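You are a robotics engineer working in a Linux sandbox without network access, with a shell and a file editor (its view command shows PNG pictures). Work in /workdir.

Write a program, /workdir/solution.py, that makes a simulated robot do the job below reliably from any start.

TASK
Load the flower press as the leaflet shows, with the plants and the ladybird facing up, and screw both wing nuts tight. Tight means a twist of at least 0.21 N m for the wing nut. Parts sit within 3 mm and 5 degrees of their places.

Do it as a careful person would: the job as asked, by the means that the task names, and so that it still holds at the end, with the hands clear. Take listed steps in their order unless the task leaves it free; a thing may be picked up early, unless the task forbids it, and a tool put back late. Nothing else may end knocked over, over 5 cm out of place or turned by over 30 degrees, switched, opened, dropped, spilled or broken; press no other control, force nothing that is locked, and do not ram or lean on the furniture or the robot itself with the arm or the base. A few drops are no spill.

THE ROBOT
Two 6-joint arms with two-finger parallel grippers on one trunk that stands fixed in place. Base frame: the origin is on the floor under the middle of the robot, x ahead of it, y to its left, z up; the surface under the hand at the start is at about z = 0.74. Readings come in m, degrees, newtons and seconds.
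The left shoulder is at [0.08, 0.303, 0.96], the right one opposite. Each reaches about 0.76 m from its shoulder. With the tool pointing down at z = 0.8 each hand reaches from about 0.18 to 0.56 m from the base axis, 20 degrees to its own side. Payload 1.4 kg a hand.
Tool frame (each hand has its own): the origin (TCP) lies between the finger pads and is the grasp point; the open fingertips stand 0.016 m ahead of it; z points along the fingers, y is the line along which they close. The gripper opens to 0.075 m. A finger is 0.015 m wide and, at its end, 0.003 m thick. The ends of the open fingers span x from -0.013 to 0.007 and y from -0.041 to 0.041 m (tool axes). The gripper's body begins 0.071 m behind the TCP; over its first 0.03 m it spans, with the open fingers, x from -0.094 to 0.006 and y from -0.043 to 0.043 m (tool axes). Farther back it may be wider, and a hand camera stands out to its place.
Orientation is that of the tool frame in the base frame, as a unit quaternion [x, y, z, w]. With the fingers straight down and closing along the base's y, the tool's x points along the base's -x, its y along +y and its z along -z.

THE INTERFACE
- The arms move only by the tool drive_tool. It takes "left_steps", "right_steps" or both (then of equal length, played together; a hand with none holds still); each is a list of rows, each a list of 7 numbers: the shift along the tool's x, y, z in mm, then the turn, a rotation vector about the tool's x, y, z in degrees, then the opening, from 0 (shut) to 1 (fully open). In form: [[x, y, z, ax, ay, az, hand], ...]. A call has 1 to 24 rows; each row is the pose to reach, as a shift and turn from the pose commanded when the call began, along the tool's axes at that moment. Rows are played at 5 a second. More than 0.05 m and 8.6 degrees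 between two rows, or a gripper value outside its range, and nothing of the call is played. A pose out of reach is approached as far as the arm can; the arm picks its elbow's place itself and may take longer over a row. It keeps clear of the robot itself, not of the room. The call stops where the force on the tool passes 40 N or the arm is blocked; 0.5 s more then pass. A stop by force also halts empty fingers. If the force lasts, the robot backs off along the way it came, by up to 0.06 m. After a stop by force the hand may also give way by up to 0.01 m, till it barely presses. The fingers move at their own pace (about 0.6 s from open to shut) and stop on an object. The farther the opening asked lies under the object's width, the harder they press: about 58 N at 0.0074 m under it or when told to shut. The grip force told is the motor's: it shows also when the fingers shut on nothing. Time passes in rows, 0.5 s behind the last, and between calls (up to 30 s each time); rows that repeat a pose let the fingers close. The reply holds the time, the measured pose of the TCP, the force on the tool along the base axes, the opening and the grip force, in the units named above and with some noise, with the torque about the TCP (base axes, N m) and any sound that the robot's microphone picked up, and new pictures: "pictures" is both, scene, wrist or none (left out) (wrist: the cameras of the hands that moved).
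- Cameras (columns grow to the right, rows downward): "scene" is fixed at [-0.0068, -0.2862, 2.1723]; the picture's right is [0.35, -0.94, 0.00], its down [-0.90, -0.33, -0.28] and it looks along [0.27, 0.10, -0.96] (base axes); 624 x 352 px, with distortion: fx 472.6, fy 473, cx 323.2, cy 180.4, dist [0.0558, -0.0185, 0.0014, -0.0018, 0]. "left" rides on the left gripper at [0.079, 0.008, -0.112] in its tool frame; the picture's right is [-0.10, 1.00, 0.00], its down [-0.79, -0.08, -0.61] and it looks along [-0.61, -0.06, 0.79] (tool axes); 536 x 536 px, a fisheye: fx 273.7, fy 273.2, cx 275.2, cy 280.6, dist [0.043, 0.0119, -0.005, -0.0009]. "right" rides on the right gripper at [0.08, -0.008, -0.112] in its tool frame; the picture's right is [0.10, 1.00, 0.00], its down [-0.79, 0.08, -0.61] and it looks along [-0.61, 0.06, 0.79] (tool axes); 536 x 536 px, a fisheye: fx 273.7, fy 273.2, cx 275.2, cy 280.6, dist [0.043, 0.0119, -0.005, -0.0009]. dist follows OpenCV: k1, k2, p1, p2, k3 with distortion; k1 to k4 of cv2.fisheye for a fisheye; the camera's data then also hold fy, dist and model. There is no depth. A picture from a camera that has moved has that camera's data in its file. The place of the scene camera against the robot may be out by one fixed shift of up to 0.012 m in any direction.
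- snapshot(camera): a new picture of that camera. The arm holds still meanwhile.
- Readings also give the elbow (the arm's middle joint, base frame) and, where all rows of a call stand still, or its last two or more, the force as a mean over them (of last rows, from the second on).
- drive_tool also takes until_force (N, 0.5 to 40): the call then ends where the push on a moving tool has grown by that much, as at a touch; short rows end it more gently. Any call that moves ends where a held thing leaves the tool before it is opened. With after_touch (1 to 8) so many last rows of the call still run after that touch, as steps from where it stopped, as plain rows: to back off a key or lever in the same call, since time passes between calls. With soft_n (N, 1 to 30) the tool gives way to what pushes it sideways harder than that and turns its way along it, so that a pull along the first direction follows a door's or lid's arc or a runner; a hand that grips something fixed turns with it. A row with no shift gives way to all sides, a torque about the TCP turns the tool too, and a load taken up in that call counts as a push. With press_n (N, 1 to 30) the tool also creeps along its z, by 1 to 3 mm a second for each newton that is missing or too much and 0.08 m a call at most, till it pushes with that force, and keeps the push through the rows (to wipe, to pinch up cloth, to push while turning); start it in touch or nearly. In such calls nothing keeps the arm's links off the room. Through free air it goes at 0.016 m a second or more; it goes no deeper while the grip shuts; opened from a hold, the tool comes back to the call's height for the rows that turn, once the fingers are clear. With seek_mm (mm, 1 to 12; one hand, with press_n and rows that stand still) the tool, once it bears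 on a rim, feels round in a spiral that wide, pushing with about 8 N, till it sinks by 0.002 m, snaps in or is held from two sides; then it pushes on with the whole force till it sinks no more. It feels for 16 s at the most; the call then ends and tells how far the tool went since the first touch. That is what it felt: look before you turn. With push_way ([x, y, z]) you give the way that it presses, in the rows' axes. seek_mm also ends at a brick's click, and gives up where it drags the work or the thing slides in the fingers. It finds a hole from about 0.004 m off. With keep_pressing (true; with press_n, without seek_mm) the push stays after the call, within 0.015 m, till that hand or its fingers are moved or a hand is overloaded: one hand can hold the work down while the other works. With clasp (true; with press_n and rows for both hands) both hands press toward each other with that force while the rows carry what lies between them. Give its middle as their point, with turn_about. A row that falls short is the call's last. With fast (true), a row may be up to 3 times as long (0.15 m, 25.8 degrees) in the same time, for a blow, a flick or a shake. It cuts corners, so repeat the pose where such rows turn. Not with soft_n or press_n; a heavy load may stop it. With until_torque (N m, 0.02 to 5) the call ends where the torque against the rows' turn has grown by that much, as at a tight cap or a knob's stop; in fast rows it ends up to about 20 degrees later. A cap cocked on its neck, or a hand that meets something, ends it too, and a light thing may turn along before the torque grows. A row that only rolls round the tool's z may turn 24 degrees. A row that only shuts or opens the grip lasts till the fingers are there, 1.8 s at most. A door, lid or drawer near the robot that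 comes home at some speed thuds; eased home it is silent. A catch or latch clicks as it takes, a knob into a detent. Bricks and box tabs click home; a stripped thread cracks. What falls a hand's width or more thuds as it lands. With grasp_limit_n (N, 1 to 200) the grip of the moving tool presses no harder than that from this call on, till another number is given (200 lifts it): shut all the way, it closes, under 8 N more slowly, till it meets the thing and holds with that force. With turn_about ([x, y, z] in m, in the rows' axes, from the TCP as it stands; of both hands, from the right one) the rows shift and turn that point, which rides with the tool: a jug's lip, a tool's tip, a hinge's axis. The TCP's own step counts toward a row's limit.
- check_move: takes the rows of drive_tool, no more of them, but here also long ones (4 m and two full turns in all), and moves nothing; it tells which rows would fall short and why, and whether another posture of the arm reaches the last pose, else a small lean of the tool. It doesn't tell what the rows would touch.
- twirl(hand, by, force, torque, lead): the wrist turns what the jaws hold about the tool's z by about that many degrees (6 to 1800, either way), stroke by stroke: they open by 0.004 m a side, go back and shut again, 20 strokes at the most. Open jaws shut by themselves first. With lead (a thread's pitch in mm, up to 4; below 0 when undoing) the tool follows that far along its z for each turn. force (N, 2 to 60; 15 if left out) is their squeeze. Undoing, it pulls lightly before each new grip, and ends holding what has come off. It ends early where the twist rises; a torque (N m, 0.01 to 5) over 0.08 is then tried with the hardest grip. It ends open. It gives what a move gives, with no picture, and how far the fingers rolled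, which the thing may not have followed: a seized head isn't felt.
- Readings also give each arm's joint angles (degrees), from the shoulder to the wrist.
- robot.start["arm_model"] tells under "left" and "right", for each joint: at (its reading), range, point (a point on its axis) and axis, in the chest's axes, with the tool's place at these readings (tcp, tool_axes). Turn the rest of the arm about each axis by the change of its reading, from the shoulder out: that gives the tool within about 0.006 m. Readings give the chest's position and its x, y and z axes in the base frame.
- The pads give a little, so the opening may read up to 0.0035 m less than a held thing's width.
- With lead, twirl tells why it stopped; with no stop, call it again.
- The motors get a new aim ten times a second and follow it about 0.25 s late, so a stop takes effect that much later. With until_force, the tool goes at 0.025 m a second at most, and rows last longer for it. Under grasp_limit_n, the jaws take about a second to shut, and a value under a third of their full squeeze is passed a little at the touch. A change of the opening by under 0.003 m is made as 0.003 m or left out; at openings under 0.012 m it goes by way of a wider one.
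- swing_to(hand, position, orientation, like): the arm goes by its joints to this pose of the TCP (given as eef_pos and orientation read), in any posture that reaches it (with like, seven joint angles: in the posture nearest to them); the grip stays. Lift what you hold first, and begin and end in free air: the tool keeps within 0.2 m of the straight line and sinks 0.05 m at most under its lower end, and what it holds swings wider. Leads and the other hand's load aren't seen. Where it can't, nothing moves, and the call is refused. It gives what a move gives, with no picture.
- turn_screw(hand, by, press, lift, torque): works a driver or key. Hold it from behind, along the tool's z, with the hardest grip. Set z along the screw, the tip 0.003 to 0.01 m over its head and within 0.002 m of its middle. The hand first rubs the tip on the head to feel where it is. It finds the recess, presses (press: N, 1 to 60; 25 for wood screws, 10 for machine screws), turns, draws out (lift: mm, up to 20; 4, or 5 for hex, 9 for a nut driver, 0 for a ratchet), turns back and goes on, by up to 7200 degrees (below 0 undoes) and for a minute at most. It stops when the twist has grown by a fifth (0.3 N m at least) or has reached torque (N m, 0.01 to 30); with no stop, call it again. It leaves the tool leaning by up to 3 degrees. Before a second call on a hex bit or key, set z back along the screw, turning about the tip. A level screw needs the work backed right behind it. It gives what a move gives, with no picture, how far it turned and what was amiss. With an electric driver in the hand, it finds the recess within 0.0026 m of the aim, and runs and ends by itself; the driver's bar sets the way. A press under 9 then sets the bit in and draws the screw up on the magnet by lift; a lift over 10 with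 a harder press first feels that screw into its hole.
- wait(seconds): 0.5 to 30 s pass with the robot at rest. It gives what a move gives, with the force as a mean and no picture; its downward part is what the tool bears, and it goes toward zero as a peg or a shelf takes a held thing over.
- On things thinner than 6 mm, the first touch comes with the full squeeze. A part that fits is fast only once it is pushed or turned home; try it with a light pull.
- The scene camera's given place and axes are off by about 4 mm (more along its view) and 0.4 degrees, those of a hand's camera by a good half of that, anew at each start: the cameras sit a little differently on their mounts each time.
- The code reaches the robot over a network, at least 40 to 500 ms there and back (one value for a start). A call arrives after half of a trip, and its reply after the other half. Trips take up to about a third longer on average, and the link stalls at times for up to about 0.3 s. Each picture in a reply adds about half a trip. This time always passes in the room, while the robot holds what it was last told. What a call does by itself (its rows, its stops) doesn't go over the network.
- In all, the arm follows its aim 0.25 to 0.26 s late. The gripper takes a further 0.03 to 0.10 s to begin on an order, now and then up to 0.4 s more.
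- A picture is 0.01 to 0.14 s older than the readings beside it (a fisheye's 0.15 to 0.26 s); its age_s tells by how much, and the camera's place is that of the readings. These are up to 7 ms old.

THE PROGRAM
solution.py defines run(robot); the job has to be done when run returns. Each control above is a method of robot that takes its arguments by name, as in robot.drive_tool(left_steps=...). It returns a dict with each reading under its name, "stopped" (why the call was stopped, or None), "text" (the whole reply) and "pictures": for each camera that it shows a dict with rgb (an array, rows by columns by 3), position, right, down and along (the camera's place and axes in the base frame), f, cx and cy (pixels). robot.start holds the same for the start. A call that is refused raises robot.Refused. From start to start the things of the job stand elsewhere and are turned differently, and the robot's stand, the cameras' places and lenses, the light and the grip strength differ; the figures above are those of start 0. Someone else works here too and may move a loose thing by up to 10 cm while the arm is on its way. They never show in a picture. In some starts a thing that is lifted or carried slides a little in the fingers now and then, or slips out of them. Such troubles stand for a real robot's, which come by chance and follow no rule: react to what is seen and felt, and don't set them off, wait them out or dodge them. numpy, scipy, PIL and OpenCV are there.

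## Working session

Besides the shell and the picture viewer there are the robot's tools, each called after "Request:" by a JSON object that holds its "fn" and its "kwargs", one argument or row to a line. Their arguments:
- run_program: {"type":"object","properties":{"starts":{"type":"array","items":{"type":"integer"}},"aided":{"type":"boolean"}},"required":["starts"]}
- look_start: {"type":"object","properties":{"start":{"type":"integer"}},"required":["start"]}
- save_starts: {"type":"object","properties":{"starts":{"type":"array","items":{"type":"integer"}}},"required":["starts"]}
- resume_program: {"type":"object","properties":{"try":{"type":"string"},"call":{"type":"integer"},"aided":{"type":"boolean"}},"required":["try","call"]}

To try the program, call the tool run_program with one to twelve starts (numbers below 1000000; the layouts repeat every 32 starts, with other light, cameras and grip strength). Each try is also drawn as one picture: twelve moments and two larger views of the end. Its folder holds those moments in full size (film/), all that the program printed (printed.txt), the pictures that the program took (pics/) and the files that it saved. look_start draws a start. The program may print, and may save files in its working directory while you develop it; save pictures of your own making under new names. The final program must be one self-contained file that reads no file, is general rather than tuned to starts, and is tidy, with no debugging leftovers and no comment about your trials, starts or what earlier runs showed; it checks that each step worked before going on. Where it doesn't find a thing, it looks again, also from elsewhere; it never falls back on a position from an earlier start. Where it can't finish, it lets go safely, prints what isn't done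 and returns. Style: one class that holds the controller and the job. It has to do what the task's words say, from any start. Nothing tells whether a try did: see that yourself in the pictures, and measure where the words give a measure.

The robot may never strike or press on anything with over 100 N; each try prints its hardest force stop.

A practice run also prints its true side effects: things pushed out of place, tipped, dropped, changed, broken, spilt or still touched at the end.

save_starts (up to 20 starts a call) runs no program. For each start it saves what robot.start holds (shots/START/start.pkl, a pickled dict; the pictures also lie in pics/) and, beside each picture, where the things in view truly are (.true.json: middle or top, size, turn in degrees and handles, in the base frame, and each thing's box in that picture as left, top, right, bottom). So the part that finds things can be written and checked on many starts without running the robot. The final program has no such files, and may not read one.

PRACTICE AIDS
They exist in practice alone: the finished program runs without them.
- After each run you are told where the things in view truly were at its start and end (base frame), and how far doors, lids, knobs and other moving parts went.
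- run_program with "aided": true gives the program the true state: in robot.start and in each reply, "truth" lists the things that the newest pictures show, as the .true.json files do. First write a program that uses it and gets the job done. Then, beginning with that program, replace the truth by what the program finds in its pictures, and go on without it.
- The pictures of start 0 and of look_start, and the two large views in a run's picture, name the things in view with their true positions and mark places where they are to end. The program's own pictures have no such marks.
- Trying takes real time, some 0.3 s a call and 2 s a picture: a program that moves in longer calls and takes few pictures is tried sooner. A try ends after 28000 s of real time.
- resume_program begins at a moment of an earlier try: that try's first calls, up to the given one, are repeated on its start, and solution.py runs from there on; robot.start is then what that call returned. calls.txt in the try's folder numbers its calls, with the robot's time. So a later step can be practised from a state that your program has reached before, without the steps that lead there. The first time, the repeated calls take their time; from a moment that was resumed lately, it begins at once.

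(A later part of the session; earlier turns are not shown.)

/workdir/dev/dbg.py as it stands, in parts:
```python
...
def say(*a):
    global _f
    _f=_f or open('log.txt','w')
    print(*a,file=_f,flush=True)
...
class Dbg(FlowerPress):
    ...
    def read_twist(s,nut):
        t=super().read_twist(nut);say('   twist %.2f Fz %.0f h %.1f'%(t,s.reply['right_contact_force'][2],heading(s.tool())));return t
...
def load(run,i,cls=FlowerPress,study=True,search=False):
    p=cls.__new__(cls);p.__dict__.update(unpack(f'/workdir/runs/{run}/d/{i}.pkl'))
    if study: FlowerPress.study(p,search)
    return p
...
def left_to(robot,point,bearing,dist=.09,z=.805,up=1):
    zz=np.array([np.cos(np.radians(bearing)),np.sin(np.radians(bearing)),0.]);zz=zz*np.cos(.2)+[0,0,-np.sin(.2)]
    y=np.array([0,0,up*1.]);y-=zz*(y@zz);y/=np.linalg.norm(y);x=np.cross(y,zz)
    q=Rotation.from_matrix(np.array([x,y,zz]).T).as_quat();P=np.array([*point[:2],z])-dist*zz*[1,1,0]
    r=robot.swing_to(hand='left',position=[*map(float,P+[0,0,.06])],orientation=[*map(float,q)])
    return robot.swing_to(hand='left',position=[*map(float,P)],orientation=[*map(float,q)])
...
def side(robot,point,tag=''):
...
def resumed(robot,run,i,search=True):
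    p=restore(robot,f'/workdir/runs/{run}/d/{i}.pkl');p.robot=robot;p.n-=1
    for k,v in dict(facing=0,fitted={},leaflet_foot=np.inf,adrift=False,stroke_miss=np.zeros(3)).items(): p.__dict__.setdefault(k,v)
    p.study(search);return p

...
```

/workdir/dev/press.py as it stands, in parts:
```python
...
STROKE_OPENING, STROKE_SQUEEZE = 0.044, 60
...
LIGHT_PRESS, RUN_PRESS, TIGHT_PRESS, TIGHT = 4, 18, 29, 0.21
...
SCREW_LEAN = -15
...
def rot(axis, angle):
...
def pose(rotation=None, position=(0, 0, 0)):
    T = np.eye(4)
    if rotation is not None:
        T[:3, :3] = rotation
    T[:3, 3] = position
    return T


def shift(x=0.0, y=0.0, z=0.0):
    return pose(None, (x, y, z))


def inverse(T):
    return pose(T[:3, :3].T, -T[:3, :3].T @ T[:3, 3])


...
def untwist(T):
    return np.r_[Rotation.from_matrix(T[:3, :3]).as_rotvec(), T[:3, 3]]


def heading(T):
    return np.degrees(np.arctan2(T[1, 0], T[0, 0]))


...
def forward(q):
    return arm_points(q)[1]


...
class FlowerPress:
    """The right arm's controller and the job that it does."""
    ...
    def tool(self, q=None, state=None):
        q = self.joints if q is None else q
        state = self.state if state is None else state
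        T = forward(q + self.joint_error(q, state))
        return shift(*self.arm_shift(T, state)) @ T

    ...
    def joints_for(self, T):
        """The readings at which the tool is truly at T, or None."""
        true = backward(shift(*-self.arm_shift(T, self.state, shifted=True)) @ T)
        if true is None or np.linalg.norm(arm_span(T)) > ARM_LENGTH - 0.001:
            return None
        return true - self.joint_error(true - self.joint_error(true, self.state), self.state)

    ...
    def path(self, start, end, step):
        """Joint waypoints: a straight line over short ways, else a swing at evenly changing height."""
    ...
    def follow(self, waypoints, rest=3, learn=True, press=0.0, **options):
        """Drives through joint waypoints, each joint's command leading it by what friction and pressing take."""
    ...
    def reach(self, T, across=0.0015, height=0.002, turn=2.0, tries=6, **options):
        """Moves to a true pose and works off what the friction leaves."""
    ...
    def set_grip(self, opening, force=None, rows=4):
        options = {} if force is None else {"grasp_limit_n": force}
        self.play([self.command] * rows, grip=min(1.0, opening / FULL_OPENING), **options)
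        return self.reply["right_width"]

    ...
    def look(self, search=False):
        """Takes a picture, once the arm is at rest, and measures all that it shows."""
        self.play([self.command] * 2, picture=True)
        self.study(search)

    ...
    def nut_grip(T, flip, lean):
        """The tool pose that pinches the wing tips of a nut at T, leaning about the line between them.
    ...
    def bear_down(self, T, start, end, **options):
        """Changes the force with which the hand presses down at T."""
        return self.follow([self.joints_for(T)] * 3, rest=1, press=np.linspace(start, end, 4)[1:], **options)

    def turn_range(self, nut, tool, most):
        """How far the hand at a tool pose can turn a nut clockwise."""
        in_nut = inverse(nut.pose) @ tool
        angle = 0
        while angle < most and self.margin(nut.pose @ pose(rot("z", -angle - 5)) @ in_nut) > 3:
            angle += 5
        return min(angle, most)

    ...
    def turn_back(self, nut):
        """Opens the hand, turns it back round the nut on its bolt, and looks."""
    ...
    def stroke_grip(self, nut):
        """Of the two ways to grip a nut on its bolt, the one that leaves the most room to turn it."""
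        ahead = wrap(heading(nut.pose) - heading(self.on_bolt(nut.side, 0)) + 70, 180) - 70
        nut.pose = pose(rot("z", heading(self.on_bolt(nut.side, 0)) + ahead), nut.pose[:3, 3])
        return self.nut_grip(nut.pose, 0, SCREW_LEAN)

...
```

```bash
cd /workdir && cat src/c_control.py
```

```text
# What the pictures calibrate: per joint an offset, a sag per N m, a play and a slowly changing rest;
# the camera's mount; a shift of the whole arm and the most that the elbow yields to it;
# then x, y and heading of each slab that lies still.
OFFSET, SAG, PLAY, DRIFT, MOUNT = (slice(6 * k, 6 * k + 6) for k in range(5))
SHIFT, YIELD, FIRST_SLAB, SLAB_SLOTS = slice(30, 33), 33, 34, 10
DRIFT_SIGMA = 0.1
USUAL_TORQUES = gravity_torques(np.array([0.0, 45, 85, 50, 90, 0]))
# How far a joint lands from its aim when it is made to take a small step.
STEP_SCATTER = np.array([0.07, 0.3, 0.25, 0.18, 0.3, 0.2])


class FlowerPress:
    """The right arm's controller and the job that it does."""

    def __init__(self, robot):
        self.robot = robot
        self.reply = robot.start
        self.joints = read_joints(robot.start)
        self.command = forward(self.joints)
        self.grip = 1.0
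        self.slack = np.zeros(6)
        # How far each joint stays behind its command, going down and going up.
        self.lag = np.array([[-0.35, -1.5, -0.8, -0.45, -0.7, -0.45], [0.35, 1.0, 0.7, 0.55, 0.7, 0.6]])
        picture = robot.start["pictures"]["right"]
        axes = Rotation.from_matrix(np.array([picture["right"], picture["down"], picture["along"]]).T)
        self.told_mount = inverse(self.command) @ pose(axes.as_matrix(), picture["position"])
        sigma = np.r_[1, 2, 3, 3.5, 2, 3.5, 0, 0.15, 0.2, 0.5, 1, 0, 0.1, 0.04, 0.04, 0.06, 0.1, 0.1,
                      [DRIFT_SIGMA] * 6, [0.005] * 3, [0.0015] * 3, [0.005] * 3, 1.2, [0] * 3 * SLAB_SLOTS]
        # The offsets turn the hand but hardly move it in the middle of its range: the shift makes up for them.
        coupling = np.eye(len(sigma))
        middle = backward(pose(DOWN, (0.35, -0.3, 0.9)))
        coupling[SHIFT, OFFSET] = -jacobian(lambda q: forward(q)[:3, 3], middle, 1e-3)[1]
        self.covariance = coupling @ np.diag(sigma ** 2) @ coupling.T
        self.state = np.zeros(len(sigma))
        self.state[SHIFT], self.state[YIELD] = (0, 0, 0.004), 11.5
        self.state[SAG] = 0, 0.15, 0.1, 0.3, 0.3, 0
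        self.state[PLAY] = -0.1, -0.03, -0.03, -0.03, -0.08, -0.04
        self.grey = np.array([-0.02, -0.02])
        self.view = None
        self.slabs = []
        self.base = None
        self.stack = []
        self.held = None
        self.nuts = []
        self.fitted = {}
        self.rests = []
        self.table_corners = np.zeros((2, 2))
        self.leaflet_foot = np.inf
        self.turned = 0
        self.facing = 0
        self.adrift = False
        self.stroke_miss = np.zeros(3)

    # ------------------------------------------------------------ where the hand truly is

    def joint_error(self, q, state):
        return (state[OFFSET] + state[SAG] * (gravity_torques(q) - USUAL_TORQUES)
                + state[PLAY] * self.slack + state[DRIFT])

    @staticmethod
    def arm_shift(T, state, shifted=False):
        """The arm's shift at a pose that has it or not; it fades as the elbow straightens."""
        span, most = arm_span(T), np.radians(state[YIELD]) / 2
        length = np.linalg.norm(span)
        along = state[SHIFT] @ span / length
        half_bend = np.arccos(min(1, length * np.cos(most * shifted) / ARM_LENGTH)) + np.sign(along) * most * shifted
        return state[SHIFT] * np.clip(ARM_LENGTH * most * np.sin(half_bend) / max(abs(along), 1e-6), 0, 1)

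    def tool(self, q=None, state=None):
        q = self.joints if q is None else q
        state = self.state if state is None else state
        T = forward(q + self.joint_error(q, state))
        return shift(*self.arm_shift(T, state)) @ T

    def mount(self, state=None):
        return self.told_mount @ twist((self.state if state is None else state)[MOUNT])

    def camera(self, state=None):
        return self.tool(state=state) @ self.mount(state)

    def joints_for(self, T):
        """The readings at which the tool is truly at T, or None."""
        true = backward(shift(*-self.arm_shift(T, self.state, shifted=True)) @ T)
        if true is None or np.linalg.norm(arm_span(T)) > ARM_LENGTH - 0.001:
            return None
        return true - self.joint_error(true - self.joint_error(true, self.state), self.state)

    def margin(self, T):
        return joint_margin(self.joints_for(T))

    # ------------------------------------------------------------ moving

    def take_reply(self, reply):
        before = self.joints
        self.reply, self.joints = reply, read_joints(reply)
        moved = self.joints - before
        self.slack = np.clip(self.slack + np.where(abs(moved) > 0.06, moved, 0) / 0.15, -1, 1)
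        kept = np.exp(-np.linalg.norm(moved) / 40 - 0.02)
        self.state[DRIFT] *= kept
        self.covariance[DRIFT] *= kept
        self.covariance[:, DRIFT] *= kept
        self.covariance[DRIFT, DRIFT] += np.eye(6) * DRIFT_SIGMA ** 2 * (1 - kept ** 2)

    def play(self, commands, grip=None, picture=False, **options):
        """Plays commanded tool poses as rows; tells whether they all ran."""
        grips = np.broadcast_to(self.grip if grip is None else grip, len(commands))
        self.grip = float(grips[-1])
        for first in range(0, len(commands), 24):
            part = commands[first:first + 24]
            steps = [untwist(inverse(self.command) @ T) for T in part]
            rows = [[*map(float, 1000 * step[3:]), *map(float, np.degrees(step[:3])), float(opening)]
                    for step, opening in zip(steps, grips[first:])]
            wanted = picture and first + 24 >= len(commands)
            self.take_reply(self.robot.drive_tool(right_steps=rows, pictures="wrist" if wanted else "none", **options))
            self.command = part[-1]
            if self.reply["stopped"]:
                self.command, self.adrift = forward(self.joints), True
                return False
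        return True

    def resume_command(self):
        """After a stop the commanded pose is known only roughly: names it anew, in free air."""
        T = self.command @ shift(z=-0.005)
        try:
            self.take_reply(self.robot.swing_to(hand="right", position=T[:3, 3].tolist(),
                                                orientation=Rotation.from_matrix(T[:3, :3]).as_quat().tolist()))
        except self.robot.Refused:
            return
        self.command, self.adrift = T, bool(self.reply["stopped"])

    def path(self, start, end, step):
        """Joint waypoints: a straight line over short ways, else a swing at evenly changing height."""
        a, b = forward(start)[:3, 3], forward(end)[:3, 3]
        distance = np.linalg.norm(b - a)
        count = int(np.ceil(max(distance / step, abs(end - start).max() / min(5.0, 400 * step), 1)))
        waypoints = []
        for share in np.arange(1, count) / count:
            q = start + share * (end - start)
            T = forward(q)
            axes = slice(0, 3) if distance < 0.15 else slice(2, 3)
            T[axes, 3] = (a + share * (b - a))[axes]
            straight = backward(T)
            waypoints.append(straight if joint_margin(straight) > 0 and abs(straight - q).max() < 30 else q)
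        return waypoints + [end]

    def pressing(self, q, force):
        """How far the commands must lie beyond joint angles q for the fingertips to press down with a force."""
        slope = jacobian(lambda q: transform(forward(q), [-0.005, 0, FINGERTIP])[2:], q, 1e-3)[1][0]
        return -force * np.degrees(slope) / STIFFNESS

    def follow(self, waypoints, rest=3, learn=True, press=0.0, **options):
        """Drives through joint waypoints, each joint's command leading it by what friction and pressing take."""
        steps = np.diff([self.joints, *waypoints], axis=0)
        lean, commands, last = np.zeros(6), [], self.command
        for q, step, force in zip(waypoints, steps, np.broadcast_to(press, len(steps))):
            lean = np.clip(lean + step / 0.08, -1, 1)
            aim = q + self.lag.mean(0) + lean * (self.lag[1] - self.lag[0]) / 2 + (force and self.pressing(q, force))
            aim = np.clip(aim, JOINT_LOW - [0, 0, 4, 0, 0, 0], JOINT_HIGH)
            gap = untwist(inverse(last) @ forward(aim))
            longest_turn = 20 if options.get("fast") else 8.5
            parts = int(max(np.linalg.norm(gap[3:]) / 0.045, np.degrees(np.linalg.norm(gap[:3])) / longest_turn)) + 1
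            commands += [last @ twist(gap * k / parts) for k in range(1, parts + 1)]
            last = commands[-1]
        done = self.play(commands + [last] * rest, **options)
        if done and learn and rest >= 3 and not np.any(press):
            for j in np.flatnonzero((abs(lean) == 1) & (abs(steps[-3:].sum(0)) > 0.4)):
                way = int(lean[j] > 0)
                self.lag[way, j] += 0.25 * np.clip(aim[j] - self.joints[j] - self.lag[way, j], -0.8, 0.8)
        return done

    def move(self, *targets, step=0.025, **options):
        """Moves the tool through true poses, step metres a row."""
        waypoints = [self.joints]
        for T in targets:
            q = self.joints_for(T)
            if joint_margin(q) < 0:
                raise RuntimeError("a place is out of the hand's reach")
            waypoints += self.path(waypoints[-1], q, step)
        return self.follow(waypoints[1:], **options)

    def best_step(self, misfit):
        """The step of the fewest joints that removes a misfit of the tool's pose, and that misfit's size.

        Joints stick and then jump, so each one that moves brings an error of its own.
        """
        error, J = jacobian(lambda q: misfit(self.tool(q)), self.joints, 1e-3)
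        best, cost = np.zeros(6), np.inf
        for chosen in itertools.product((False, True), repeat=6):
            A = J * chosen
            step = -np.linalg.solve(A.T @ A + 0.02 * np.eye(6), A.T @ error)
            expected = ((error + A @ step) ** 2).sum() + ((A * STEP_SCATTER) ** 2).sum() * 0.3 + 0.02 * step @ step
            if any(chosen) and expected < cost and joint_margin(self.joints + step) > 0:
                best, cost = step, expected
        return best, np.linalg.norm(error)

    def settle(self, misfit, tries=8):
        """Nudges the joints until misfit, a vector in units of its tolerances, is under 1."""
        urge = np.zeros(6)
        for _ in range(tries):
            step, size = self.best_step(misfit)
            if size < 1:
                return True
            before = self.joints
            urge = np.where(urge * step > 0, urge, 0)
            self.follow([self.joints + step + urge], learn=False)
            stuck = (step != 0) & (abs(self.joints - before) < 0.3 * abs(step))
            urge = np.where(stuck, urge + 0.2 * np.sign(step), 0)
        return np.linalg.norm(misfit(self.tool())) < 1

    def reach(self, T, across=0.0015, height=0.002, turn=2.0, tries=6, **options):
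        """Moves to a true pose and works off what the friction leaves."""
        def misfit(tool):
            error = untwist(inverse(T) @ tool)
            return np.r_[np.degrees(error[:3]) / turn, (tool[:3, 3] - T[:3, 3]) / [across, across, height]]

        self.move(T, **options)
        return self.settle(misfit, tries)

    def lower_onto(self, T, across=0.0015, beyond=0.0):
        """Lines up just over T and comes down to it, or a little beyond if the table lets the hand."""
        self.reach(shift(z=0.005) @ T, across, 0.002, 3, step=0.005)
        T = shift(z=-beyond) @ T
        for _ in range(3):
            before = self.tool()[2, 3]
            self.move(T, step=0.002, learn=False)
            if self.tool()[2, 3] < T[2, 3] + 0.0007:
                return
            if self.tool()[2, 3] > before - 0.0003:
                break
        self.follow([self.joints], rest=1)

    def set_grip(self, opening, force=None, rows=4):
        options = {} if force is None else {"grasp_limit_n": force}
        self.play([self.command] * rows, grip=min(1.0, opening / FULL_OPENING), **options)
        return self.reply["right_width"]

    # ------------------------------------------------------------ finding slabs

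    def slab_pose(self, slab, state=None):
        x, y, angle = (self.state if state is None else state)[slab.slot:slab.slot + 3]
        return pose(rot("z", angle) @ slab.lean, (x, y, slab.height))

    def place_slab(self, slab, T, sigma=0.01, turn=6.0):
        """Takes a slab to lie at about T, forgetting what was known of it."""
        if not any(other is slab for other in self.slabs):
            used = [other.slot for other in self.slabs]
            slab.slot = next(k for k in range(FIRST_SLAB, len(self.state), 3) if k not in used)
            self.slabs.append(slab)
        slab.height, slab.lean = T[2, 3], rot("z", -heading(T)) @ T[:3, :3]
        own = slice(slab.slot, slab.slot + 3)
        self.state[own] = T[0, 3], T[1, 3], heading(T)
        self.covariance[own] = 0
        self.covariance[:, own] = 0
        self.covariance[own, own] = np.diag([sigma, sigma, turn]) ** 2

    def forget(self, slab):
        self.slabs = [other for other in self.slabs if other is not slab]

    def expect(self, slab):
        """A slab's expected pose in the camera's frame and that pose's derivative by the state."""
        T = inverse(self.camera()) @ self.slab_pose(slab)
        columns = [*range(FIRST_SLAB), *range(slab.slot, slab.slot + 3)]
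        _, J = jacobian(lambda state: untwist(inverse(self.camera(state) @ T) @ self.slab_pose(slab, state)),
                        self.state, 1e-5, columns)
        return T, J

    def compare(self, slab, fit):
        """How unlikely a fitted pose is for a slab, with the Kalman gain and what it applies to."""
        expected, J = self.expect(slab)
        floor = pose_doubt([0.4, 0.4, 0.05], [1.5e-4, 1.5e-4, 3e-4])
        weight = np.linalg.solve(2 * np.eye(6) + fit.information @ floor, fit.information)
        weight = np.linalg.solve(np.eye(6) + weight @ J @ self.covariance @ J.T, weight)
        error = untwist(inverse(expected) @ fit.pose)
        return error @ weight @ error, self.covariance @ J.T @ weight, error, J

    def absorb(self, slab, fit):
        """Learns from a fit; an unlikely one may mean that the slab was moved. A sheet aslant only takes the pose."""
        if not slab.flat:
            self.place_slab(slab, self.view.camera @ fit.pose, 0.003, 2.0)
            return True
        fit.surprise, gain, error, J = self.compare(slab, fit)
        if fit.surprise > 20 and fit.score > 0.85:
            self.place_slab(slab, self.slab_pose(slab), 0.006, 4.0)
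            fit.surprise, gain, error, J = self.compare(slab, fit)
        if fit.surprise > 40:
            return False
        self.state += gain @ error
        self.covariance -= gain @ J @ self.covariance
        self.covariance = (self.covariance + self.covariance.T) / 2
        self.view.camera = self.camera()
        return True

    def fit_slab(self, kind, T, doubt, reaches, below=0.0, facing=0):
        """Fits a slab near the pose T in the camera's frame; None where too little of it shows."""
        view, top = self.view, THICKNESS[kind]
        face = face_colour(view, T, top)
        if face is None:
            return None
        colour = face[0] if np.linalg.norm(face[0] - COLOUR[kind]) < COLOUR_SPREAD else np.array(COLOUR[kind])

        def model(eye, fine):
            edges = slab_outline(eye, -below, top, fine, view.focal[0])
            if fine and kind == "base":
                edges += bolt_outline(eye, -HOLE_X, top) + bolt_outline(eye, HOLE_X, top)
            elif fine and not below:
                edges += hole_outlines(top)
            elif facing and below:
                edges = [np.c_[edge[:, :9], np.maximum(edge[:, 9], 1)] for edge in edges]
            if facing and (fine or below):
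                edges += leaf_outlines(top, facing)
            return edges

        fit = fit_edges(view, T, doubt, model, colour_likeness(view, colour), reaches)
        face = face_colour(view, fit.pose, top)
        if face is None or fit.seen.sum() < 36:
            return None
        inner = fit.seen & (abs(fit.edges[:, 0]) < LENGTH / 2 - 0.005) & (abs(fit.edges[:, 1]) < 0.01)
        fit.inner_score = fit.good[inner].sum() / max(inner.sum(), 14)
        fit.pattern = face[1]
        fit.valid = fit.score > 0.7 and np.linalg.norm(face[0] - COLOUR[kind]) < COLOUR_SPREAD
        return fit

    def measure(self, slab, loosely=False):
        """Fits a slab in the newest picture, starting from where it is expected."""
        T, J = self.expect(slab)
        distance = np.linalg.norm(T[:3, 3])
        if distance > 0.45:
            return None
        doubt = J @ self.covariance @ J.T
        if loosely or not slab.flat:
            doubt += pose_doubt([4, 2, 1], [0.002, 0.002, 0.005])
        pixels = 3 * np.sqrt(doubt[3, 3] + doubt[4, 4] + doubt[2, 2] * 0.007) * self.view.focal[0] / distance
        reaches = [reach for reach in (12, 8, 5) if reach < 2 * pixels] + [3]
        doubt = 4 * doubt + pose_doubt(1.0, 0.001)
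        if slab.kind == "base" and self.stack:
            return self.fit_stack(T, doubt, reaches)
        return self.fit_slab(slab.kind, T, doubt, reaches)

    def stack_height(self):
        return STACK_FOOT + sum(THICKNESS[kind] for kind in self.stack)

    def fit_stack(self, T, doubt, reaches):
        """Fits the loaded press: its top sheet first, then the bolts, on which that sheet has some play."""
        top = self.stack_height()
        lift = shift(z=top - THICKNESS[self.stack[-1]])
        sheet = self.fit_slab(self.stack[-1], T @ lift, doubt, reaches, lift[2, 3], self.facing)
        if sheet is None:
            return None
        lever = np.eye(6)
        lever[3, 1], lever[4, 0] = lift[2, 3], -lift[2, 3]
        play = pose_doubt([0.01, 0.01, 0.4], [0.0006, 0.0006, 0.0001])
        information = lever.T @ np.linalg.solve(np.eye(6) + sheet.information @ play, sheet.information) @ lever

        def model(eye, fine):
            return bolt_outline(eye, -HOLE_X, top) + bolt_outline(eye, HOLE_X, top)

        fit = fit_edges(self.view, sheet.pose @ inverse(lift), np.linalg.inv(information + np.linalg.inv(doubt)),
                        model, None, ())
        fit.information = fit.information + information
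        fit.inner_score = fit.good.sum() / max(fit.seen.sum(), 14)
        fit.score, fit.pattern, fit.valid, fit.sheet = sheet.score, sheet.pattern, sheet.valid, sheet
        return fit

    def track(self, slab):
        """Whether the newest picture shows a slab where it is expected; None if that is out of view."""
        fit = slab.fit = self.measure(slab)
        if fit is not None and fit.valid and self.absorb(slab, fit):
            slab.misses = 0
            return True
        slab.misses += fit is not None
        return None if fit is None else False

    def wanted(self, kind):
        """How many slabs of a kind should be lying about."""
        if kind == "base":
            return 1
        return LEAFLET[len(self.stack):].count(kind) - (self.held is not None and self.held.kind == kind)

    def discover(self):
        """Looks in the newest picture for the slabs that aren't known or weren't where they should be."""
        missing = [kind for kind in COLOUR
                   if sum(slab.kind == kind and not slab.misses for slab in self.slabs) < self.wanted(kind)]
        shown = {kind: self.stack[-1] if kind == "base" and self.stack else kind for kind in missing}
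        for target in [None] * bool(missing) + sorted(set(shown.values())):
            for T, colour in slab_candidates(self.view, COLOUR.get(target)):
                kinds = [kind for kind in missing if np.linalg.norm(colour - COLOUR[shown[kind]]) < COLOUR_SPREAD
                         and sum(slab.kind == kind and not slab.misses for slab in self.slabs) < self.wanted(kind)]
                taken = any(slab.seen and np.linalg.norm(self.slab_pose(slab)[:2, 3] - T[:2, 3]) < 0.015
                            for slab in self.slabs)
                if kinds and not taken:
                    self.identify(T, kinds, shown)

    def identify(self, T, kinds, shown):
        """Tells by pattern and by holes or bolts which slab lies at T, and starts tracking it."""
        slab = SimpleNamespace(kind=None, flat=True, seen=True, misses=0)
        options = []
        for kind in kinds:
            slab.kind = kind
            self.place_slab(slab, shift(z=0 if kind == "base" else REST_HEIGHT) @ T, 0.004, 3.0)
            fit = self.measure(slab, loosely=kind != "base")
            if fit is None or not fit.valid or fit.score < 0.8 or fit.inner_score < 0.6:
                continue
            if shown[kind] in ("daisy", "fern") or (shown[kind] == "ladybird") == (fit.pattern > 0.05):
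                options.append((fit.score + fit.inner_score + 0.2 * (kind == "base" and bool(self.stack)), kind, fit))
        if not options:
            self.forget(slab)
            return
        _, slab.kind, slab.fit = max(options, key=lambda option: option[0])
        found = self.view.camera @ slab.fit.pose
        if slab.kind == "base" and self.base is not None and found[:2, 0] @ self.base.along < 0:
            self.forget(slab)
            self.identify(T @ pose(rot("z", 180)), ["base"], shown)
            return
        surprises = {}
        for height in (0,) if slab.kind == "base" else (REST_HEIGHT, 0):
            self.place_slab(slab, pose(rot("z", heading(found)), (*found[:2, 3], TABLE + height)), 0.03)
            surprises[height] = self.compare(slab, slab.fit)[0] + 3 * (height == 0 and slab.kind != "base")
        height = min(surprises, key=surprises.get)
        self.place_slab(slab, pose(rot("z", heading(found)), (*found[:2, 3], TABLE + height)), 0.03)
        slab.flat = surprises[height] < 30
        others = [other for other in self.slabs if other is not slab and other.kind == slab.kind]
        twin = any(other.seen and np.linalg.norm(self.slab_pose(other)[:2, 3] - found[:2, 3]) < 0.015 for other in others)
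        if twin or not slab.flat and (slab.kind == "base" or not -0.004 < found[2, 3] - TABLE < 0.05 or tilt(found) > 40):
            self.forget(slab)
            return
        self.absorb(slab, slab.fit)
        if len(others) >= self.wanted(slab.kind):
            self.forget(max(others, key=lambda other: other.misses))
        if slab.kind == "base":
            self.base, slab.along = slab, found[:2, 0]

    def look(self, search=False):
        """Takes a picture, once the arm is at rest, and measures all that it shows."""
        self.play([self.command] * 2, picture=True)
        self.study(search)

    def study(self, search):
        self.take_view()
        for slab in sorted(self.slabs, key=lambda slab: np.linalg.norm(self.expect(slab)[0][:3, 3])):
            slab.seen = self.track(slab)
        for nut in self.fitted.values():
            if nut.seen:
                found = self.view.camera @ nut.fit.pose
                nut.pose = pose(rot("z", heading(found)), found[:3, 3])
        if search:
            self.discover()
            self.spot_nuts()

    def take_view(self):
        """Prepares the newest picture, and measures and hides what is in the hand or on the bolts."""
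        self.view = view = make_view(self.reply["pictures"]["right"], self.mount(), self.reply["right_width"])
        view.camera = self.camera()
        view.grey = self.grey
        mark_brass(view)
        if self.held is not None:
            self.measure_held_nut() if self.held.kind == "nut" else self.measure_held_sheet()
        for nut in self.fitted.values():
            self.measure_fitted_nut(nut)
        view.grey = self.grey = table_grey(view, self.grey)

    def measure_held_sheet(self):
        """Measures how the sheet in the hand lies before the camera, and hides what it covers."""
        sheet, fits = self.held, []
        slips = [pose(rot("y", pitch), (x, 0, z)) for x in (0, -0.008, 0.008, -0.016, 0.016)
                 for pitch, z in ((0, 0), (0, -0.005), (-7, 0), (7, 0))]
        doubt = pose_doubt([3, 5, 1.5], [0.005, 0.002, 0.005])
        for slip, reaches in itertools.product(slips, ((4,), (12, 8, 5, 3))):
            for facing in (-1, 1) if sheet.kind == "ladybird" else (0,):
                fit = self.fit_slab(sheet.kind, sheet.in_camera @ slip, doubt, reaches, facing=facing)
                fits += [fit] if fit is not None and fit.valid else []
            if any(min(fit.score, fit.inner_score + 0.1) > 0.85 for fit in fits):
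                break
        sheet.fit = max(fits, key=lambda fit: fit.score + 0.3 * fit.inner_score, default=None)
        sheet.seen = sheet.fit is not None
        if sheet.seen:
            sheet.in_camera = sheet.fit.pose
        corners = [(x * LENGTH / 2, y * WIDTH / 2, z) for x in (-1, 1) for y in (-1, 1) for z in (0, THICKNESS[sheet.kind])]
        hide(self.view, transform(sheet.in_camera, corners), 3)
```

```bash
cd /workdir && grep -n "nut_grip" -A8 src/f_nuts.py | head -30; awk '/^PIC 6[2-7] |tighten|turn_nut/' runs/038_start114/log.txt | sed -n 8,24p | cut -c1-200; for r in 037_start77 037_start83 037_start84; do grep -B4 "^> tighten" runs/$r/log.txt | grep "^PIC\|^> tighten\|stopped" | cut -c1-150 | head -8; done; python - <<'E'
import pickle,glob,collections,sys
sys.path.insert(0,'dev')
from dbg import *
c=collections.Counter()
for f in glob.glob('runs/038_start9[6-9]/d/*.pkl')+glob.glob('runs/038_start127/d/*.pkl'):
    c.update(pickle.load(open(f,'rb'))['reply'].keys())
print(c)
E
```

```text
97:    def nut_grip(T, flip, lean):
98-        """The tool pose that pinches the wing tips of a nut at T, leaning about the line between them.
99-
100-        For a lying nut the fingertips' lower corner stands on the table, with the wing amid what lies over it.
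101-        """
102-        R = rot("z", heading(T) + 90 + flip) @ rot("y", lean) @ DOWN
103-        point = transform(T, [0, 0, WING_GRIP])
104-        if tilt(T) < 20:
105-            return pose(R, point - R @ [-0.0055, 0, FINGERTIP - 0.008])
--
151:            grasp = self.nut_grip(T, flip, lean)
152-            if abs(swing_of(inverse(grasp) @ T)) < most + 48 and self.can_reach(grasp, NUT_OPENING, boxes):
153-                place = self.standing_place(inverse(grasp) @ T, most, boxes, spots, self.joints_for(grasp))
154-                if place is not None:
155:                    return SimpleNamespace(grip=partial(self.nut_grip, flip=flip, lean=lean), place=place, neat=True)
156-        return None
157-
158-    def plan_transfer(self, T, boxes, spots):
159-        """A grip on a nut at T and a pose that sets it down, upright or flat on its side, where it is easy to handle."""
160-        wings = rot("z", heading(T))
161-        tipped = np.sign(T[2, 1]) * max(0, tilt(T) - 90)
162-        laid = wings @ rot("x", -tipped) @ wings.T @ T[:3, :3]
163-        for lean, flip in itertools.product((10, -10, 0, 20, -20, 30, -30, -40), (0, 180)):
164:            grasp = self.nut_grip(T, flip, lean)
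165-            if not self.can_reach(grasp, NUT_OPENING, boxes):
166-                continue
167-            for spot, turn in itertools.product(spots[:4], range(0, 360, 30)):
168-                R = rot("z", turn) @ laid
169-                goal = pose(R, spot - [*(R @ NUT_MIDDLE)[:2], (NUT_POINTS @ R[2]).min()])
170-                place = goal @ inverse(T) @ grasp
< turn_nut 337 True
< turn_nut 343 True
PIC 62 c 345 t839 base:T(0.98,1) nut:T(1.00,75) B 561 -316 6 n-b 0.1 -0.1 -5.9 tilt 1 miss 1.0 0.3 -0.2 TRUE dxy [-0.51 -0.71] foot -7 top 12 yaw -176.0 tilt 0 b-173.0
< turn_nut 349 True
PIC 63 c 351 t858 base:T(0.98,1) nut:T(0.98,76) B 561 -316 6 n-b 0.2 -0.3 -6.3 tilt 1 miss -0.5 0.1 -1.2 TRUE dxy [-0.51 -0.71] foot -7 top 11 yaw 5.0 tilt 0 b-173.0
< turn_nut 355 True
PIC 64 c 357 t877 base:T(0.97,1) nut:T(0.99,78) B 561 -316 6 n-b 0.0 -0.0 -7.0 tilt 1 miss 1.8 -0.5 0.8
< turn_nut 363 True
PIC 65 c 365 t899 base:T(0.98,1) nut:T(1.00,75) B 560 -317 6 n-b 0.1 -0.2 -7.5 tilt 1 miss -0.4 -1.0 0.4
< turn_nut 369 False
PIC 66 c 371 t912 base:T(0.92,0) nut:T(0.93,72) B 561 -317 7 n-b -1.0 0.8 -7.3 tilt 1 miss 0.2 -0.4 -0.6
> tighten 372 nut
< tighten 393 0.2635572145540782
PIC 67 c 398 t952 base:T(0.98,1) nut:T(0.82,74) B 559 -317 6
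< turn_nut 466 True
< turn_nut 480 True
< turn_nut 488 True
PIC 70 c 317 t880 base:T(0.96,2) nut:T(0.99,75) B 411 -330 -99 n-b 0.4 -0.3 -8.1 tilt 1 miss 2.7 0.8 0.4 TRUE dxy [ 0.36 -0.16] foot -8 top 10 yaw -16
  call 321 t 896.5 tool (419.2 -256.7 793.4 | h-68.39 rx-0.78 ry-14.89) w 0.0315 F [0.7, 0.1, 3.8] -0.14 stopped in row 24 (right hand): the torque gr
PIC 71 c 324 t905 base:T(0.98,1) nut:T(1.00,73) B 410 -330 -98 n-b 0.6 -0.6 -8.3 tilt 1 miss -0.1 1.2 -2.6 TRUE dxy [-0.46 -0.34] foot -8 top 10 yaw 2
> tighten 328 nut
PIC 72 c 351 t952 base:T(0.97,2) nut:T(0.98,78) B 410 -330 -99 n-b 0.9 -0.9 -7.8 tilt 1 miss -2.0 0.3 -1.5 TRUE dxy [-0.64 -0.16] foot -8 top 10 yaw -
> tighten 355 nut
PIC 73 c 378 t999 base:T(0.97,3) nut:T(0.90,80) B 410 -332 -100 n-b -0.0 -0.5 -7.6 tilt 1 miss -0.3 2.6 -1.3 TRUE dxy [ 0.36  0.84] foot -8 top 10 yaw
> tighten 381 nut
PIC 101 c 509 t1079 base:T(0.97,1) nut:T(1.00,75) B 500 -237 -127 n-b -0.2 -0.1 -8.2 tilt 1 miss -1.0 2.1 0.7 TRUE dxy [-0.86  0.42] foot -8 top 10 ya
  call 513 t 1085.1 tool (544.0 -189.6 796.0 | h105.76 rx-0.38 ry-14.89) w 0.0314 F [-8.3, -2.1, 0.2] -0.07 stopped in row 3 (right hand): the torque 
PIC 102 c 516 t1089 base:T(0.96,11) nut:T(0.98,75) B 505 -239 -122 n-b 0.5 -0.4 -8.1 tilt 1 miss 0.6 0.1 -1.4 TRUE dxy [-0.04 -0.03] foot -8 top 10 ya
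> tighten 517 nut
PIC 106 c 545 t1134 base:T(0.99,13) nut:T(0.98,81) B 510 -237 -124 TRUE dxy [-0.00  0.30] foot -8 top 10 yaw 175.0 tilt 0 base [0.51, -0.242] -125.0
PIC 107 c 547 t1141 base:T(0.98,3) nut:T(0.95,83) B 510 -238 -124 n-b -0.1 0.6 -8.6 tilt 1 miss 5.5 0.4 38.0 TRUE dxy [-0.00  0.30] foot -8 top 10 yaw
PIC 108 c 550 t1147 base:T(0.98,1) nut:T(1.00,73) B 510 -238 -124 n-b -0.5 -0.6 -8.3 tilt 1 miss 1.9 1.1 1.7 TRUE dxy [-0.00  0.30] foot -8 top 10 yaw
> tighten 552 nut
PIC 56 c 315 t796 base:T(0.97,12) nut:T(0.86,87) nut:T(0.97,76) B 502 -272 -34 TRUE dxy [-0.97 -0.04] foot -8 top 10 yaw -156.0 tilt 0 base [0.5, -0.2
PIC 57 c 317 t803 base:T(0.99,4) nut:T(0.98,77) B 502 -271 -34 n-b 0.8 -0.1 -7.0 tilt 1 miss -2.0 -4.8 37.4 TRUE dxy [-0.97 -0.04] foot -8 top 10 yaw 
PIC 58 c 320 t809 base:T(0.97,2) nut:T(1.00,71) B 502 -270 -34 n-b 1.1 0.6 -7.7 tilt 1 miss 0.4 -1.7 0.5 TRUE dxy [-0.97 -0.04] foot -8 top 10 yaw -15
> tighten 321 nut
PIC 102 c 553 t1371 base:T(0.99,1) nut:T(0.99,79) B 517 -210 -122 n-b 0.5 -1.3 -7.7 tilt 1 miss 1.1 -0.0 -0.4 TRUE dxy [-0.02  0.71] foot -8 top 10 ya
  call 556 t 1376.7 tool (480.9 -276.4 795.6 | h96.48 rx-0.68 ry-14.56) w 0.0316 F [-3.5, -0.3, -1.4] -0.07 stopped in row 3 (right hand): the torque 
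PIC 103 c 559 t1382 base:T(0.83,5) nut:T(0.95,78) B 515 -209 -119 n-b 1.0 -1.4 -7.2 tilt 1 miss -1.0 0.4 -2.1 TRUE dxy [ 0.19 -0.12] foot -8 top 10 ya
> tighten 563 nut
Counter({'stopped': 355, 'text': 355, 'time': 355, 'left_eef_pos': 355, 'left_orientation': 355, 'left_contact_force': 355, 'left_mean force': 355, 'left_ft_torque': 355, 'left_width': 355, 'left_grip_force': 355, 'left_joint angles': 355, 'left_elbow': 355, 'right_eef_pos': 355, 'right_orientation': 355, 'right_contact_force': 355, 'right_mean force': 355, 'right_ft_torque': 355, 'right_width': 355, 'right_grip_force': 355, 'right_joint angles': 355, 'right_elbow': 355, "right joints allow a turn about the tool's z of": 355, 'chest position': 355, 'chest axes': 355, 'truth': 355, 'pictures': 355})
```

```bash
cd /workdir && cat > solution.py <<'E'
import sys;sys.path.insert(0,'/workdir/dev')
from dbg import *
def run(robot):
    p=resumed(robot,'038_start114',66,False)
    nut=list(p.fitted.values())[0]
    known=set(p.reply)|{'right_mean force'}
    tr=[t for t in robot.start['truth'] if t['name']=='wing nut' and t['centre'][2]>.77][0]['centre']
    left_to(robot,tr,-75,dist=.075,z=.80,up=1)
    def pic(tag):
        side(robot,tr,tag)
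    def info(tag):
        r=p.reply
        print(tag,'tw %.2f'%FlowerPress.read_twist(p,nut),'F',r['right_contact_force'],'h %.1f z %.1f'%(heading(p.tool()),p.tool()[2,3]*1e3),'w',r['right_width'],{k:r[k] for k in r if k not in known})
    pic('open');info('open')
    p.set_grip(0,STROKE_SQUEEZE,4);pic('grip');info('grip')
    start=p.tool();in_nut=inverse(nut.pose)@start;force=TIGHT_PRESS+6
    p.bear_down(start,0,force);pic('press');info('press')
    for angle in np.arange(3,p.turn_range(nut,start,60),3):
        force=np.clip(force+.5*(TIGHT_PRESS-p.reply['right_contact_force'][2]),TIGHT_PRESS,46)
        goal=nut.pose@pose(rot('z',-angle))@in_nut
        p.follow([p.joints_for(goal)],rest=2,press=force);info(angle)
        if angle%9==0: pic('a%d %.2f'%(angle,FlowerPress.read_twist(p,nut)))
        if FlowerPress.read_twist(p,nut)>.55: break
    p.bear_down(goal,force,0);pic('unpress');info('unpress')
    p.set_grip(STROKE_OPENING);pic('open')
E
```

```text
(no output)
```

Request:
{"fn": "resume_program", "kwargs": {
  "try": "038_start114",
  "call": 371,
  "aided": true
}}

```text
start 114: the program ran to its end; ended at 950 s after 36 calls; force stops 0; side effects: dino rib tipped; dino rib was pushed out of place; picture: runs/039_start114/film.png
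truly, at the start (base frame, m): flower press base middle [0.57, -0.292, 0.762], turned 178.0 degrees; daisy blotter middle [0.536, -0.126, 0.753], turned -111.0 degrees; corrugated card middle [0.488, -0.553, 0.754], turned -111.0 degrees; fern blotter middle [0.572, -0.585, 0.753], turned -111.0 degrees; corrugated card middle [0.452, -0.094, 0.754], turned -111.0 degrees; ladybird board middle [0.62, -0.158, 0.756], turned -111.0 degrees; wing nut middle [0.371, -0.281, 0.747], turned 10.0 degrees; wing nut middle [0.367, -0.408, 0.747], turned -96.0 degrees; stubby screwdriver middle [0.333, 0.221, 0.792], turned 86.0 degrees; cross screw middle [0.333, 0.32, 0.752], turned 90.0 degrees; name plate middle [0.333, 0.425, 0.762], turned -90.0 degrees; cross screw middle [0.333, 0.28, 0.752], turned 110.0 degrees; fittings stand middle [0.333, 0.329, 0.758], turned -90.0 degrees; dinosaur stand middle [0.464, 0.37, 0.748], turned -90.0 degrees; dinosaur head middle [0.33, 0.571, 0.751], turned -78.0 degrees; tail spike piece middle [0.432, 0.135, 0.768], turned 0.0 degrees
truly, at the end (base frame, m): flower press base middle [0.56, -0.314, 0.762], turned -173.0 degrees; daisy blotter middle [0.56, -0.315, 0.755], turned -173.0 degrees; corrugated card middle [0.561, -0.314, 0.759], turned 7.0 degrees; fern blotter middle [0.561, -0.315, 0.762], turned 7.0 degrees; corrugated card middle [0.561, -0.314, 0.766], turned -173.0 degrees; ladybird board middle [0.56, -0.315, 0.772], turned -173.0 degrees; wing nut middle [0.492, -0.322, 0.786], turned -133.0 degrees; wing nut middle [0.367, -0.408, 0.747], turned -96.0 degrees; drying rest middle [0.536, -0.126, 0.746], turned -111.0 degrees; drying rest middle [0.53, -0.569, 0.746], turned -111.0 degrees; flower press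 leaflet middle [0.797, -0.219, 0.873], turned -92.0 degrees; orange rib middle [0.478, 0.066, 0.768], turned 0.0 degrees; tail spike piece middle [0.432, 0.135, 0.768], turned 0.0 degrees; slotted stand middle [0.478, 0.135, 0.747], turned -90.0 degrees; short leg frame middle [0.524, 0.135, 0.786], turned 0.0 degrees
open tw 0.07 F [4.7, -0.5, -1.2] h -169.7 z 796.4 w 0.0437 {}
grip tw 0.07 F [3.6, 0.1, -0.1] h -169.7 z 796.5 w 0.0316 {}
press tw -0.19 F [-1.2, 1.7, 31.4] h -169.2 z 786.4 w 0.0316 {}
3 tw 0.24 F [-1.9, 0.3, 27.4] h -169.4 z 788.2 w 0.0316 {}
6 tw 0.24 F [-0.5, 0.0, 27.7] h -172.4 z 787.8 w 0.0316 {}
9 tw 0.23 F [-0.9, 1.3, 27.1] h -175.3 z 786.8 w 0.0316 {}
12 tw 0.29 F [0.3, -0.2, 29.2] h -178.0 z 786.3 w 0.0316 {}
15 tw 0.28 F [-2.1, 0.3, 27.6] h 179.5 z 786.4 w 0.0316 {}
18 tw 0.38 F [-0.9, 0.1, 29.0] h 176.3 z 786.3 w 0.0316 {}
21 tw 0.25 F [0.9, 1.2, 28.6] h 173.3 z 785.7 w 0.0316 {}
24 tw 0.09 F [-3.0, 0.8, 29.0] h 169.8 z 785.4 w 0.0316 {}
27 tw 0.09 F [-2.3, 1.3, 29.0] h 166.5 z 785.3 w 0.0316 {}
30 tw 0.06 F [-1.7, 2.2, 29.1] h 163.5 z 785.3 w 0.0316 {}
33 tw 0.08 F [-1.7, 1.3, 28.5] h 160.3 z 785.1 w 0.0316 {}
36 tw 0.09 F [-2.9, 0.7, 29.5] h 157.4 z 784.9 w 0.0316 {}
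39 tw 0.09 F [-1.4, 0.8, 29.2] h 154.3 z 785.1 w 0.0316 {}
42 tw 0.10 F [-0.8, 0.9, 28.8] h 151.4 z 785.1 w 0.0316 {}
45 tw 0.07 F [-2.0, 0.3, 28.9] h 148.5 z 784.7 w 0.0316 {}
48 tw 0.09 F [-2.3, 0.1, 29.2] h 145.6 z 784.7 w 0.0316 {}
51 tw 0.09 F [-1.2, 0.5, 28.6] h 142.4 z 784.8 w 0.0316 {}
54 tw 0.10 F [-1.7, 0.2, 27.7] h 139.4 z 784.7 w 0.0316 {}
57 tw 0.11 F [-2.4, 1.0, 29.7] h 136.4 z 784.6 w 0.0316 {}
unpress tw 0.03 F [-3.0, 0.7, -2.2] h 135.3 z 797.0 w 0.0316 {}
```

```bash
cd /workdir && python - <<'E'
import cv2,glob,numpy as np
L=[cv2.imread(f) for f in sorted(glob.glob('runs/039_start114/side[0-9]*.png'))]
L.append(cv2.resize(cv2.imread('runs/039_start114/sidefull.png'),(360,360)))
while len(L)%4: L.append(0*L[0])
cv2.imwrite('view/a.jpg',np.vstack([np.hstack(L[i:i+4]) for i in range(0,len(L),4)]))
E
```

```text
(no output)
```

View /workdir/view/a.jpg

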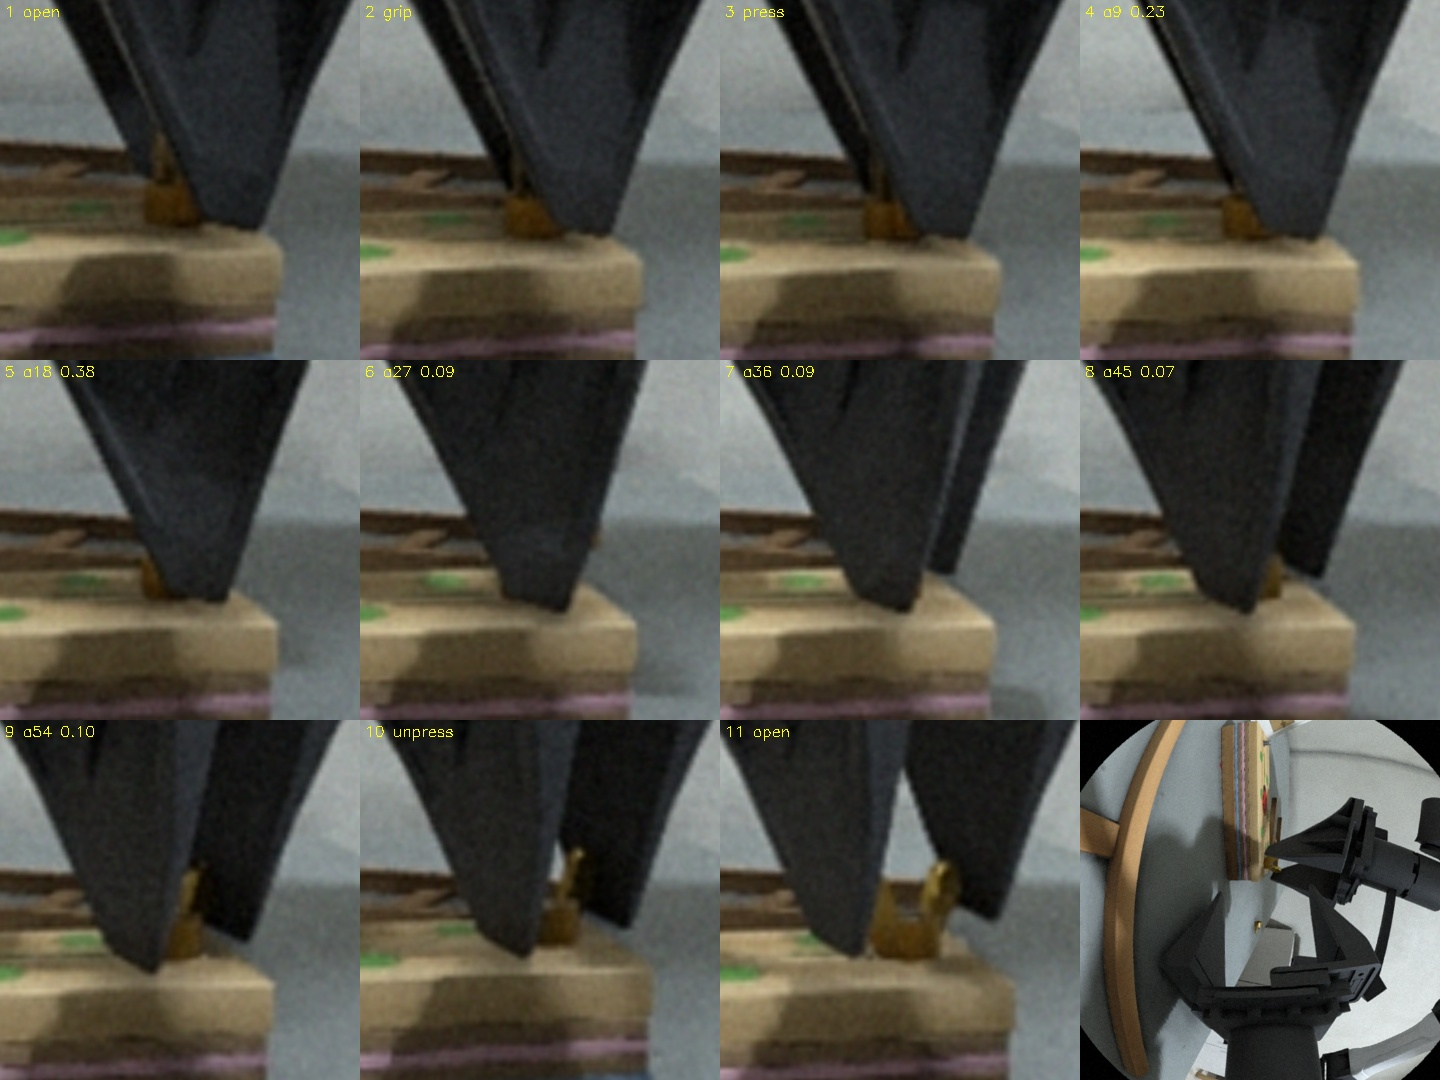

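```bash
cd /workdir && cat > solution.py <<'E'
import sys;sys.path.insert(0,'/workdir/dev')
from dbg import *
def tw2(p,nut,tool):
    here=forward(p.joints)
    step=p.joints_for(nut.pose@pose(rot('z',1))@inverse(nut.pose)@tool)-p.joints_for(tool)
    m=forward(p.joints+step)
    return np.degrees(np.dot(p.reply['right_contact_force'],(m-here)[:3,3])+np.dot(p.reply['right_ft_torque'],untwist(m@inverse(here))[:3]))
def run(robot):
    p=resumed(robot,'038_start87',48,False)
    nut=list(p.fitted.values())[0]
    for rep in range(4):
        p.reach(shift(z=.003)@p.stroke_grip(nut) if rep%2==0 else shift(z=.003)@p.nut_grip(nut.pose,0,SCREW_LEAN),tries=2,step=.008)
        p.set_grip(0,STROKE_SQUEEZE,4)
        start=p.tool();in_nut=inverse(nut.pose)@start;force=TIGHT_PRESS+6
        p.bear_down(start,0,force)
        for angle in np.arange(5,p.turn_range(nut,start,100),5):
            force=np.clip(force+.5*(TIGHT_PRESS-p.reply['right_contact_force'][2]),TIGHT_PRESS,46)
            goal=nut.pose@pose(rot('z',-angle))@in_nut
            p.follow([p.joints_for(goal)],rest=2,press=force);r=p.reply
            say(angle,'tw %.2f %.2f'%(FlowerPress.read_twist(p,nut),tw2(p,nut,goal)),'F',r['right_contact_force'],r['right_ft_torque'],'h %.1f z %.1f'%(heading(p.tool()),p.tool()[2,3]*1e3),'w',r['right_width'])
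        p.bear_down(goal,force,0);nut.pose=goal@inverse(in_nut)
        p.set_grip(STROKE_OPENING)
        if rep%2: p.turn_back(nut)
        else: p.look()
E
```

```text
(no output)
```

Request:
{"fn": "resume_program", "kwargs": {
  "try": "038_start87",
  "call": 314,
  "aided": true
}}

```text
start 87: the program crashed; ended at 673 s after 26 calls; force stops 0; side effects: none; picture: runs/040_start87/film.png
truly, at the start (base frame, m): flower press base middle [0.493, -0.26, 0.762], turned 150.0 degrees; daisy blotter middle [0.487, -0.026, 0.753], turned -105.0 degrees; corrugated card middle [0.454, -0.445, 0.754], turned -94.0 degrees; fern blotter middle [0.544, -0.451, 0.753], turned -94.0 degrees; corrugated card middle [0.401, -0.002, 0.754], turned -105.0 degrees; ladybird board middle [0.574, -0.05, 0.756], turned -105.0 degrees; wing nut middle [0.355, -0.439, 0.747], turned -69.0 degrees; wing nut middle [0.338, -0.521, 0.747], turned 19.0 degrees; stubby screwdriver middle [0.283, 0.271, 0.792], turned 86.0 degrees; cross screw middle [0.283, 0.33, 0.752], turned 110.0 degrees; cross screw middle [0.283, 0.37, 0.752], turned 90.0 degrees; fittings stand middle [0.283, 0.379, 0.758], turned -90.0 degrees; name plate middle [0.283, 0.475, 0.762], turned -90.0 degrees; dinosaur stand middle [0.414, 0.42, 0.748], turned -90.0 degrees; orange rib middle [0.428, 0.185, 0.793], turned 0.0 degrees; tail spike piece middle [0.382, 0.185, 0.768], turned 0.0 degrees
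truly, at the end (base frame, m): flower press base middle [0.49, -0.274, 0.762], turned 133.0 degrees; daisy blotter middle [0.49, -0.272, 0.755], turned 133.0 degrees; corrugated card middle [0.489, -0.273, 0.759], turned -47.0 degrees; fern blotter middle [0.49, -0.273, 0.762], turned 133.0 degrees; corrugated card middle [0.49, -0.273, 0.766], turned 133.0 degrees; ladybird board middle [0.49, -0.273, 0.772], turned 133.0 degrees; wing nut middle [0.443, -0.224, 0.79], turned -73.0 degrees; wing nut middle [0.338, -0.521, 0.747], turned 19.0 degrees; stubby screwdriver middle [0.283, 0.271, 0.792], turned 86.0 degrees; cross screw middle [0.283, 0.33, 0.752], turned 110.0 degrees; cross screw middle [0.283, 0.37, 0.752], turned 90.0 degrees; fittings stand middle [0.283, 0.379, 0.758], turned -90.0 degrees; drying rest middle [0.487, -0.026, 0.746], turned -105.0 degrees; name plate middle [0.283, 0.475, 0.762], turned -90.0 degrees; drying rest middle [0.499, -0.448, 0.746], turned -94.0 degrees; dinosaur stand middle [0.414, 0.42, 0.748], turned -90.0 degrees
Traceback (most recent call last):
  File "solution.py", line 12, in run
    p.reach(shift(z=.003)@p.stroke_grip(nut) if rep%2==0 else shift(z=.003)@p.nut_grip(nut.pose,0,SCREW_LEAN),tries=2,step=.008)
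    ~~~~~~~^^^^^^^^^^^^^^^^^^^^^^^^^^^^^^^^^^^^^^^^^^^^^^^^^^^^^^^^^^^^^^^^^^^^^^^^^^^^^^^^^^^^^^^^^^^^^^^^^^^^^^^^^^^^^^^^^^^^^
  File "/workdir/dev/press.py", line 879, in reach
    self.move(T, **options)
    ~~~~~~~~~^^^^^^^^^^^^^^
  File "/workdir/dev/press.py", line 840, in move
    raise RuntimeError("a place is out of the hand's reach")
RuntimeError: a place is out of the hand's reach
```

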